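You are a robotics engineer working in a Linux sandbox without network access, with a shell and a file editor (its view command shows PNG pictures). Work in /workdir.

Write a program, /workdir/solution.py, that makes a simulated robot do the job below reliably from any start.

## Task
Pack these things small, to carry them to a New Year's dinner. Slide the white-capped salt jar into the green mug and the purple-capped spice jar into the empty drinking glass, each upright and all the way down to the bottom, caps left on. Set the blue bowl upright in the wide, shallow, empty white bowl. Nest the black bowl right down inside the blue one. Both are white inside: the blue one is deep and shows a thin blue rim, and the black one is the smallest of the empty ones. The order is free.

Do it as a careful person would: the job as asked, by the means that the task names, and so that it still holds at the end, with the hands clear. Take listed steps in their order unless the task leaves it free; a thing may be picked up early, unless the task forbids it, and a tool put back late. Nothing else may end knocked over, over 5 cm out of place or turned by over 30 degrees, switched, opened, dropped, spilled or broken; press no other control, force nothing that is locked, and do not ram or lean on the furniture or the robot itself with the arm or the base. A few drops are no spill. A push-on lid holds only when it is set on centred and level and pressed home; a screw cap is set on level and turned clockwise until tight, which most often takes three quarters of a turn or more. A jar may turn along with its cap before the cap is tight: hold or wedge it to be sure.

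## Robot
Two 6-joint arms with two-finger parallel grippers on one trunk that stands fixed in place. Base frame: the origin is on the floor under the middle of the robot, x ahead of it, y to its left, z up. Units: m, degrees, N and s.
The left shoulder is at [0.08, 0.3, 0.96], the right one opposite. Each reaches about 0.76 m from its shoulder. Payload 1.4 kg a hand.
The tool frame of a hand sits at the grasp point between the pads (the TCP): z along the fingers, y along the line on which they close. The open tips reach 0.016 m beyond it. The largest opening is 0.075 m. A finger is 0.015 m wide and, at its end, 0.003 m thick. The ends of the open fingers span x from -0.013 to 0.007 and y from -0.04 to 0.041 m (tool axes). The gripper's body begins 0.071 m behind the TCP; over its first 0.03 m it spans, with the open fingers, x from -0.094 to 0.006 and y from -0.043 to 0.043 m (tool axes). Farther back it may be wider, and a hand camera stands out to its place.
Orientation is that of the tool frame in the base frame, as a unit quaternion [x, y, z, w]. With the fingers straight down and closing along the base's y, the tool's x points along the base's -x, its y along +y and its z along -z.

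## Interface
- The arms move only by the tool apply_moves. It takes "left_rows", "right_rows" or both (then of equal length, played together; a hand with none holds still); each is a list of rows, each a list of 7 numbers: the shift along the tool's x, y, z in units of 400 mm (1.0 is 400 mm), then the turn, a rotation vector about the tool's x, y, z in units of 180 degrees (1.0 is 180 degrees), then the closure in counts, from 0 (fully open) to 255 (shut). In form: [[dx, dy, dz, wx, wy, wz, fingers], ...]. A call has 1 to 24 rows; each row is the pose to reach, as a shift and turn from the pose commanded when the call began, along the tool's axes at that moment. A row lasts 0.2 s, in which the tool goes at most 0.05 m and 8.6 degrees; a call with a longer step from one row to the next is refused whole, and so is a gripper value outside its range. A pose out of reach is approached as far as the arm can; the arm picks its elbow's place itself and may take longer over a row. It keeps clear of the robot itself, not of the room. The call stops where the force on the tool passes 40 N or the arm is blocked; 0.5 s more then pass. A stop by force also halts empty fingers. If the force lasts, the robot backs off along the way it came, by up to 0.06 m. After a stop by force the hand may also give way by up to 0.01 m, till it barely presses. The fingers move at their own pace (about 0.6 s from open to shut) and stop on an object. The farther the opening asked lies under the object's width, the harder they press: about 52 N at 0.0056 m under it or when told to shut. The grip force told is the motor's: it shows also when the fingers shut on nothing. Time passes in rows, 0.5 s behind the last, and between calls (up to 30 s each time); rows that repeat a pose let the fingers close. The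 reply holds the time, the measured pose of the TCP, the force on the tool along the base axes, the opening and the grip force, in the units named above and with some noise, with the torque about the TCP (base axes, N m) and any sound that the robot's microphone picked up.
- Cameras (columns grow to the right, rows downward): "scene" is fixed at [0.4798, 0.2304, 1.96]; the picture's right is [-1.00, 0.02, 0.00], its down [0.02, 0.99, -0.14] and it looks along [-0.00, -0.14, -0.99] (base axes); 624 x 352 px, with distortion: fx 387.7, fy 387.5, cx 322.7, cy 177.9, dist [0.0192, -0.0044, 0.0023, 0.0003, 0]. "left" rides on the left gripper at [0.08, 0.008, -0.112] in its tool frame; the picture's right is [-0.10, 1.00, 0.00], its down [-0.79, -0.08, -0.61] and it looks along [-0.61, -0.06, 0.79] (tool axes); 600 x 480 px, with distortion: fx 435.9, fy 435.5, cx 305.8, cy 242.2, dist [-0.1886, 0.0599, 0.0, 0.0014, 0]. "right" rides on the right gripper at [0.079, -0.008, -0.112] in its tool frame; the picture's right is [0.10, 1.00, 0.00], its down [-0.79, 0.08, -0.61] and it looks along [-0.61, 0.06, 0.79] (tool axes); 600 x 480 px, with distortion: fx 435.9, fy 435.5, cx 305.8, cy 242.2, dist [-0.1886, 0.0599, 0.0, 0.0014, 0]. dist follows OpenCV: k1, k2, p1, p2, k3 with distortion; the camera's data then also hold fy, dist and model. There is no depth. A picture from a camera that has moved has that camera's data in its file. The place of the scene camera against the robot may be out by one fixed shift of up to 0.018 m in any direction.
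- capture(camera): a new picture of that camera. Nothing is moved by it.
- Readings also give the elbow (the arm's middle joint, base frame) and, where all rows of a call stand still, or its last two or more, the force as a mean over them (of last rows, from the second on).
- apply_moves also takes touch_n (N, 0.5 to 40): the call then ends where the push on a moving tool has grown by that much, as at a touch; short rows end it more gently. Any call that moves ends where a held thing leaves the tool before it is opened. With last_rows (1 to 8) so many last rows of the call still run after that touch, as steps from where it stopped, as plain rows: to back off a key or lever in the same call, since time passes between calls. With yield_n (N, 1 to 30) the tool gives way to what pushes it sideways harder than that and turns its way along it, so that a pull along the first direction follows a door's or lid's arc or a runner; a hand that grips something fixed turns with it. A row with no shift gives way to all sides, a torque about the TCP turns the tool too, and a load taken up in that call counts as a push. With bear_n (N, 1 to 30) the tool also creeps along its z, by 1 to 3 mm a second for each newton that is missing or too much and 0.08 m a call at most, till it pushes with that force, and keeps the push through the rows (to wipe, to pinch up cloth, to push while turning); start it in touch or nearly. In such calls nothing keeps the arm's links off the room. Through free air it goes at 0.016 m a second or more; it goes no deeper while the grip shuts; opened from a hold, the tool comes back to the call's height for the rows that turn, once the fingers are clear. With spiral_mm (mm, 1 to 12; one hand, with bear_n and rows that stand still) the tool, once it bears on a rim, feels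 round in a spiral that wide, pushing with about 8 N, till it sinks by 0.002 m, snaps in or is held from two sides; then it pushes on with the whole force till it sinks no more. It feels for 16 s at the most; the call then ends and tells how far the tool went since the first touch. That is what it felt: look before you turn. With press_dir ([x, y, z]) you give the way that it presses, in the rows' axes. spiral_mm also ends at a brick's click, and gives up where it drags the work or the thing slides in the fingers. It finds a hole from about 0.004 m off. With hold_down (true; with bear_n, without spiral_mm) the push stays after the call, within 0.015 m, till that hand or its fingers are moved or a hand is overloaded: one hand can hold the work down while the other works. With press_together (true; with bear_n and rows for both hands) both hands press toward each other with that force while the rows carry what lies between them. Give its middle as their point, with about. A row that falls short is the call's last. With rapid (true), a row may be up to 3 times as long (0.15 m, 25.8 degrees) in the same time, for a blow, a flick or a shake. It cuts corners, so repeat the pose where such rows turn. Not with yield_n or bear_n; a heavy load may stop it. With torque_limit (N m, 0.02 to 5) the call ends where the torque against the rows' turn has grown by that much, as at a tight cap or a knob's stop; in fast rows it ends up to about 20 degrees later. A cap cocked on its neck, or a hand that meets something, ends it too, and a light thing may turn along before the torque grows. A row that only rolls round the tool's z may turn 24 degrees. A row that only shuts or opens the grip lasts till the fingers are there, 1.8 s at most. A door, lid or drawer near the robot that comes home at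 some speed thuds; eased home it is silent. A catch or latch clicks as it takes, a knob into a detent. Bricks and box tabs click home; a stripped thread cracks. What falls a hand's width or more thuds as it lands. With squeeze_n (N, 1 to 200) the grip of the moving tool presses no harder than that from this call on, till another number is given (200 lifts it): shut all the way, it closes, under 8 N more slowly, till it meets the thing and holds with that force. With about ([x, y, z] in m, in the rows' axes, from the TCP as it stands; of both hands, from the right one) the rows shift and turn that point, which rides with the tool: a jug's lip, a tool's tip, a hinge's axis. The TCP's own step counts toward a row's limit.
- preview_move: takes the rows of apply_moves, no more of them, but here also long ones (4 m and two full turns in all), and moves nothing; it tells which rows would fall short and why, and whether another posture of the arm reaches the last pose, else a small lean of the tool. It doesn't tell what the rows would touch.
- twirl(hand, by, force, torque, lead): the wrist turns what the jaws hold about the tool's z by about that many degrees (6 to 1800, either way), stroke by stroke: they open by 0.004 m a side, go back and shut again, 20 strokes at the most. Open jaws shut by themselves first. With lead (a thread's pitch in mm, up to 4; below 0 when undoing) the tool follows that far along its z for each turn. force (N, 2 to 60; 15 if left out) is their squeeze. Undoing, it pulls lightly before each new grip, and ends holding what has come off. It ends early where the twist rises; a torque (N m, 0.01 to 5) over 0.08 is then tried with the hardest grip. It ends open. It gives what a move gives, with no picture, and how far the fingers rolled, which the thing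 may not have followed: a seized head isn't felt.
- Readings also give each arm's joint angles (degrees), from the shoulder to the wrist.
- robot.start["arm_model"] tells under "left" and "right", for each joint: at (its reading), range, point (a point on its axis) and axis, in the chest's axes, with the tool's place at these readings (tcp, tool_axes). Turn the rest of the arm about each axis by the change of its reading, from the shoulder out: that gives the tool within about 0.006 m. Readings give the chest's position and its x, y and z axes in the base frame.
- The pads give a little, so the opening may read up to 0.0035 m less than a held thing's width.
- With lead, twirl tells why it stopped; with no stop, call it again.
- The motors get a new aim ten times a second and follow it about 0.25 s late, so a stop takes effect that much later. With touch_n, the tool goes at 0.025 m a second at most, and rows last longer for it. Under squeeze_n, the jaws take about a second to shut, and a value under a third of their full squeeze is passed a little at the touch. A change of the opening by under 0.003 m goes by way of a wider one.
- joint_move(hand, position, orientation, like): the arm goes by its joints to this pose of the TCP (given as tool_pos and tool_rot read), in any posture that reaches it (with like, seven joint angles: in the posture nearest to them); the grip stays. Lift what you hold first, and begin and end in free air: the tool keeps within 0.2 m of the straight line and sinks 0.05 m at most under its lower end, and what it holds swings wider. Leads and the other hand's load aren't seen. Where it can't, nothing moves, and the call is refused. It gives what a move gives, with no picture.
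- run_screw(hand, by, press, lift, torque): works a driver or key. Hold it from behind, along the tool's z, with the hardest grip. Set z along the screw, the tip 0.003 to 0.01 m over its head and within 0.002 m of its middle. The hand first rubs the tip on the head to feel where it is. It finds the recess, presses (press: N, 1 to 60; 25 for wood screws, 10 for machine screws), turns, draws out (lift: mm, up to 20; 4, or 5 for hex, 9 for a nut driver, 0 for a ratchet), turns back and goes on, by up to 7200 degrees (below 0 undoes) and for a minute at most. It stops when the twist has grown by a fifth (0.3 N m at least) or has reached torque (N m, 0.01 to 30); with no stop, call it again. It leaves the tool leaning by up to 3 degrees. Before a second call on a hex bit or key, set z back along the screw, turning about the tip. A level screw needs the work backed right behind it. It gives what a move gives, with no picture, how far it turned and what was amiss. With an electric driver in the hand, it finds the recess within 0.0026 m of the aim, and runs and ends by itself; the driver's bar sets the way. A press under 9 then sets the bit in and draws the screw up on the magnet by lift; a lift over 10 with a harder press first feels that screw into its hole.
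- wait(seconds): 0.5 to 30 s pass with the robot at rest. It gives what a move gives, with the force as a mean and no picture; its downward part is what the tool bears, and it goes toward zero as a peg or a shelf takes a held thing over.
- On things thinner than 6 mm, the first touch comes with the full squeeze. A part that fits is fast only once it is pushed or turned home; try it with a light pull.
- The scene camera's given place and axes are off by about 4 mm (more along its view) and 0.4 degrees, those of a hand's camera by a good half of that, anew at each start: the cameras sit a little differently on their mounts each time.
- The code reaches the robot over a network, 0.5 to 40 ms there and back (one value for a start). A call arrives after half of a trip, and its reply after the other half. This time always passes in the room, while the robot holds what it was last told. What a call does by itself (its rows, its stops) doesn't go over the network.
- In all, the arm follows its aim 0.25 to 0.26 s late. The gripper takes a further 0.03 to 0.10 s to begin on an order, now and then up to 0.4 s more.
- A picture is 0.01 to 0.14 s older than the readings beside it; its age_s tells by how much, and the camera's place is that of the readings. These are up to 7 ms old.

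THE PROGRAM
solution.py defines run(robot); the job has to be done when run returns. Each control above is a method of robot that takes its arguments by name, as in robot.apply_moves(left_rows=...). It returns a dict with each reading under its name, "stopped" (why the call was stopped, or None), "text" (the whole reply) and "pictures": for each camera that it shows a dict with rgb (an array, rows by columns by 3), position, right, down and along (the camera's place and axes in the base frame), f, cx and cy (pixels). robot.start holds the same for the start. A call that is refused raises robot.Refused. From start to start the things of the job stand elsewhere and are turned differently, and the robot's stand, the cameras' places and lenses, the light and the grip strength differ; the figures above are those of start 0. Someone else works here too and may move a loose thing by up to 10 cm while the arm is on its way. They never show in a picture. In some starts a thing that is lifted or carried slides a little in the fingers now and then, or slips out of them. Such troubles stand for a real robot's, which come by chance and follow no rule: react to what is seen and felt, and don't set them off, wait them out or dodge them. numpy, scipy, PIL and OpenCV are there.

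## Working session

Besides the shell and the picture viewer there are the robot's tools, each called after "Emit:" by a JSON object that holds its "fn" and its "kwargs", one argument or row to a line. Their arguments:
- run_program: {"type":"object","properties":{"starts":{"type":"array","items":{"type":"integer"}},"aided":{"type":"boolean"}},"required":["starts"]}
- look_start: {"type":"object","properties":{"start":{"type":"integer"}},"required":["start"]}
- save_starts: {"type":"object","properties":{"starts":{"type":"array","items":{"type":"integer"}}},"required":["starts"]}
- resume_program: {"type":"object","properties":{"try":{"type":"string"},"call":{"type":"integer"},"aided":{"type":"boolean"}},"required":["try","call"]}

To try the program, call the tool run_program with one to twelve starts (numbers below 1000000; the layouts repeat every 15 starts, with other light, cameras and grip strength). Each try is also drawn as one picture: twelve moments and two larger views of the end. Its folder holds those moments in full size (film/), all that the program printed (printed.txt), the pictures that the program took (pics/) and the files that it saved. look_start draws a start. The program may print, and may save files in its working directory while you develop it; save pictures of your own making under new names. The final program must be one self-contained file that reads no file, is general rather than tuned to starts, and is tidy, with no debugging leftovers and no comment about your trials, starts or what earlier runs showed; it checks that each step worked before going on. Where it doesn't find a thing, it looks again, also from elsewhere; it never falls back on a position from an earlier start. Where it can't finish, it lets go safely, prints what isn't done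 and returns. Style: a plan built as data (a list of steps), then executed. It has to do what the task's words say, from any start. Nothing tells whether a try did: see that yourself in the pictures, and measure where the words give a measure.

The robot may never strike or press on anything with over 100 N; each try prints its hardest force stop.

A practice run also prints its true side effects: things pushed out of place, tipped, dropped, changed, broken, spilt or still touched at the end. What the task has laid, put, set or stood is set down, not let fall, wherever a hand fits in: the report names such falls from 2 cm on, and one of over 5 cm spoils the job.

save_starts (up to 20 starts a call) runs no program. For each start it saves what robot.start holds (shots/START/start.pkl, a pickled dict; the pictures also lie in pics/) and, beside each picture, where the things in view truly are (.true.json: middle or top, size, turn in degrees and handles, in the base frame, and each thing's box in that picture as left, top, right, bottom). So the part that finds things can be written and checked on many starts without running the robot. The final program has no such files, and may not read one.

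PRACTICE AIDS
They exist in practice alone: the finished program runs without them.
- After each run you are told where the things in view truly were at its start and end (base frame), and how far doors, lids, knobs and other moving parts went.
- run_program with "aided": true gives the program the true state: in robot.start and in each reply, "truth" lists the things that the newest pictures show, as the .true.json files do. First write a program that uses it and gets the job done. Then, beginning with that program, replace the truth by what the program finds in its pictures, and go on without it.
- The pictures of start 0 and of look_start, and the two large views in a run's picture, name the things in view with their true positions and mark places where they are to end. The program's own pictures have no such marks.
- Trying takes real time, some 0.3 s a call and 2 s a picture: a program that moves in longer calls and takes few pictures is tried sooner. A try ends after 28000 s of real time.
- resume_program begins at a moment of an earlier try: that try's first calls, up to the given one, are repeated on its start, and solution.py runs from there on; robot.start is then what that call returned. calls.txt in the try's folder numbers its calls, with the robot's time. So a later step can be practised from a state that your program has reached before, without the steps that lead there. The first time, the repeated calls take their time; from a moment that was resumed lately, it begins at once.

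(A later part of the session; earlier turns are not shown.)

View /workdir/runs/058_start256/film.png

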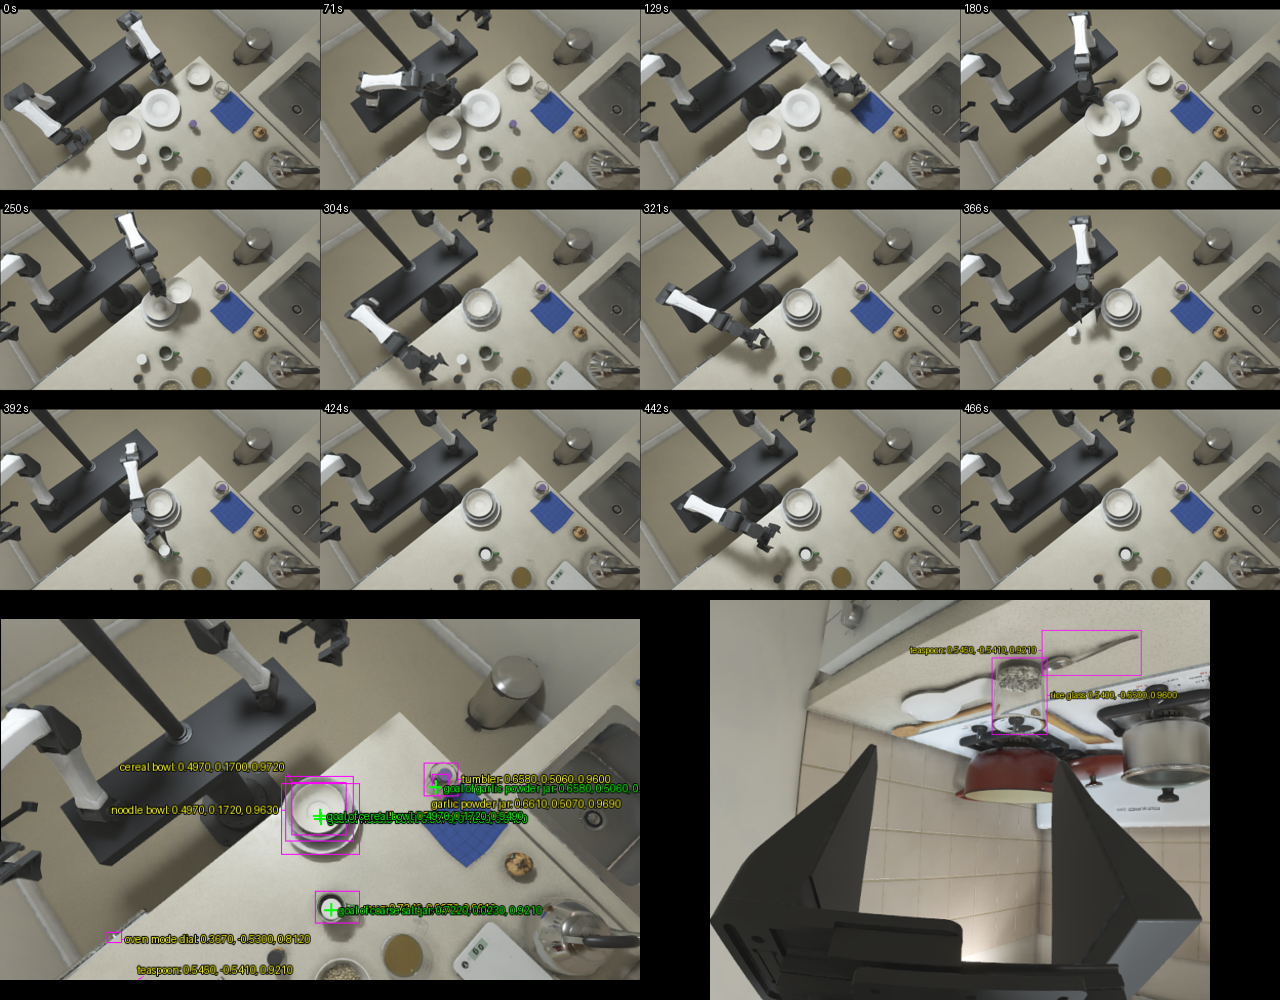

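```bash
cd /workdir; md5sum solution.py dev/final_v9.py runs/058_start259/solution.py; sed -n 1,32p solution.py; grep -n -i -E "debug|truth|open\(|pickle|imwrite|trial|earlier run|start [0-9]|TODO" solution.py; grep -n "print(" solution.py; cat runs/05[78]_start*/printed.txt | sed 's/$/;/' | tr -d '\n'; echo; for r in 057_start251 057_start253; do echo $r; cat runs/$r/printed.txt; echo; done
```

```text
8d4e13c7de36185f08e1d5715f10d36b  solution.py
8d4e13c7de36185f08e1d5715f10d36b  dev/final_v9.py
8d4e13c7de36185f08e1d5715f10d36b  runs/058_start259/solution.py
"""Packs two jars into a mug and a glass, and nests three bowls.

Every thing of the job is a solid of revolution. The program finds them by
their rims and outlines, calibrates both arms and the scene camera against
them, and then works through PLAN. Each step is planned against reach and
clearance, steered by fresh pictures, and checked before the next one begins.
Units are metres and radians, unless a name or docstring says degrees.
"""
from collections import namedtuple
from contextlib import contextmanager, suppress
from copy import copy
from functools import cached_property, lru_cache, partial
from itertools import product
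from operator import attrgetter, itemgetter

import cv2
import numpy as np
from scipy.linalg import block_diag
from scipy.spatial.transform import Rotation

COUNTER = 0.914
UP = np.array([0.0, 0.0, 1.0])
FULL_OPENING = 0.075
DEGREE = np.pi / 180


class Trouble(Exception):
    """A step can't go on as it was planned."""


# What ends a step: a trouble, or a picture or pose from which nothing can be reckoned.
SETBACKS = (Trouble, ValueError, IndexError)
1824:        print(setback)
1949:        hand.imprint = Imprint(room.views[-1], thing)
1965:        print(f"the {thing.shape.label} has slid in the fingers")
2193:        print(f"Giving up: {setback}")
2196:        print(f"Not done: the {SHAPES[step.thing].label} isn't seen in the {SHAPES[step.container].label}.")
the fingers haven't taken the black bowl well;the salt jar isn't at its place;the blue bowl has moved;the black bowl has pried the fingers apart;the salt jar has moved;the blue bowl has slid in the fingers;the blue bowl isn't at its place;the salt jar isn't at its place;the black bowl isn't at its place;
057_start251
the black bowl has pried the fingers apart

057_start253
the blue bowl has slid in the fingers
```

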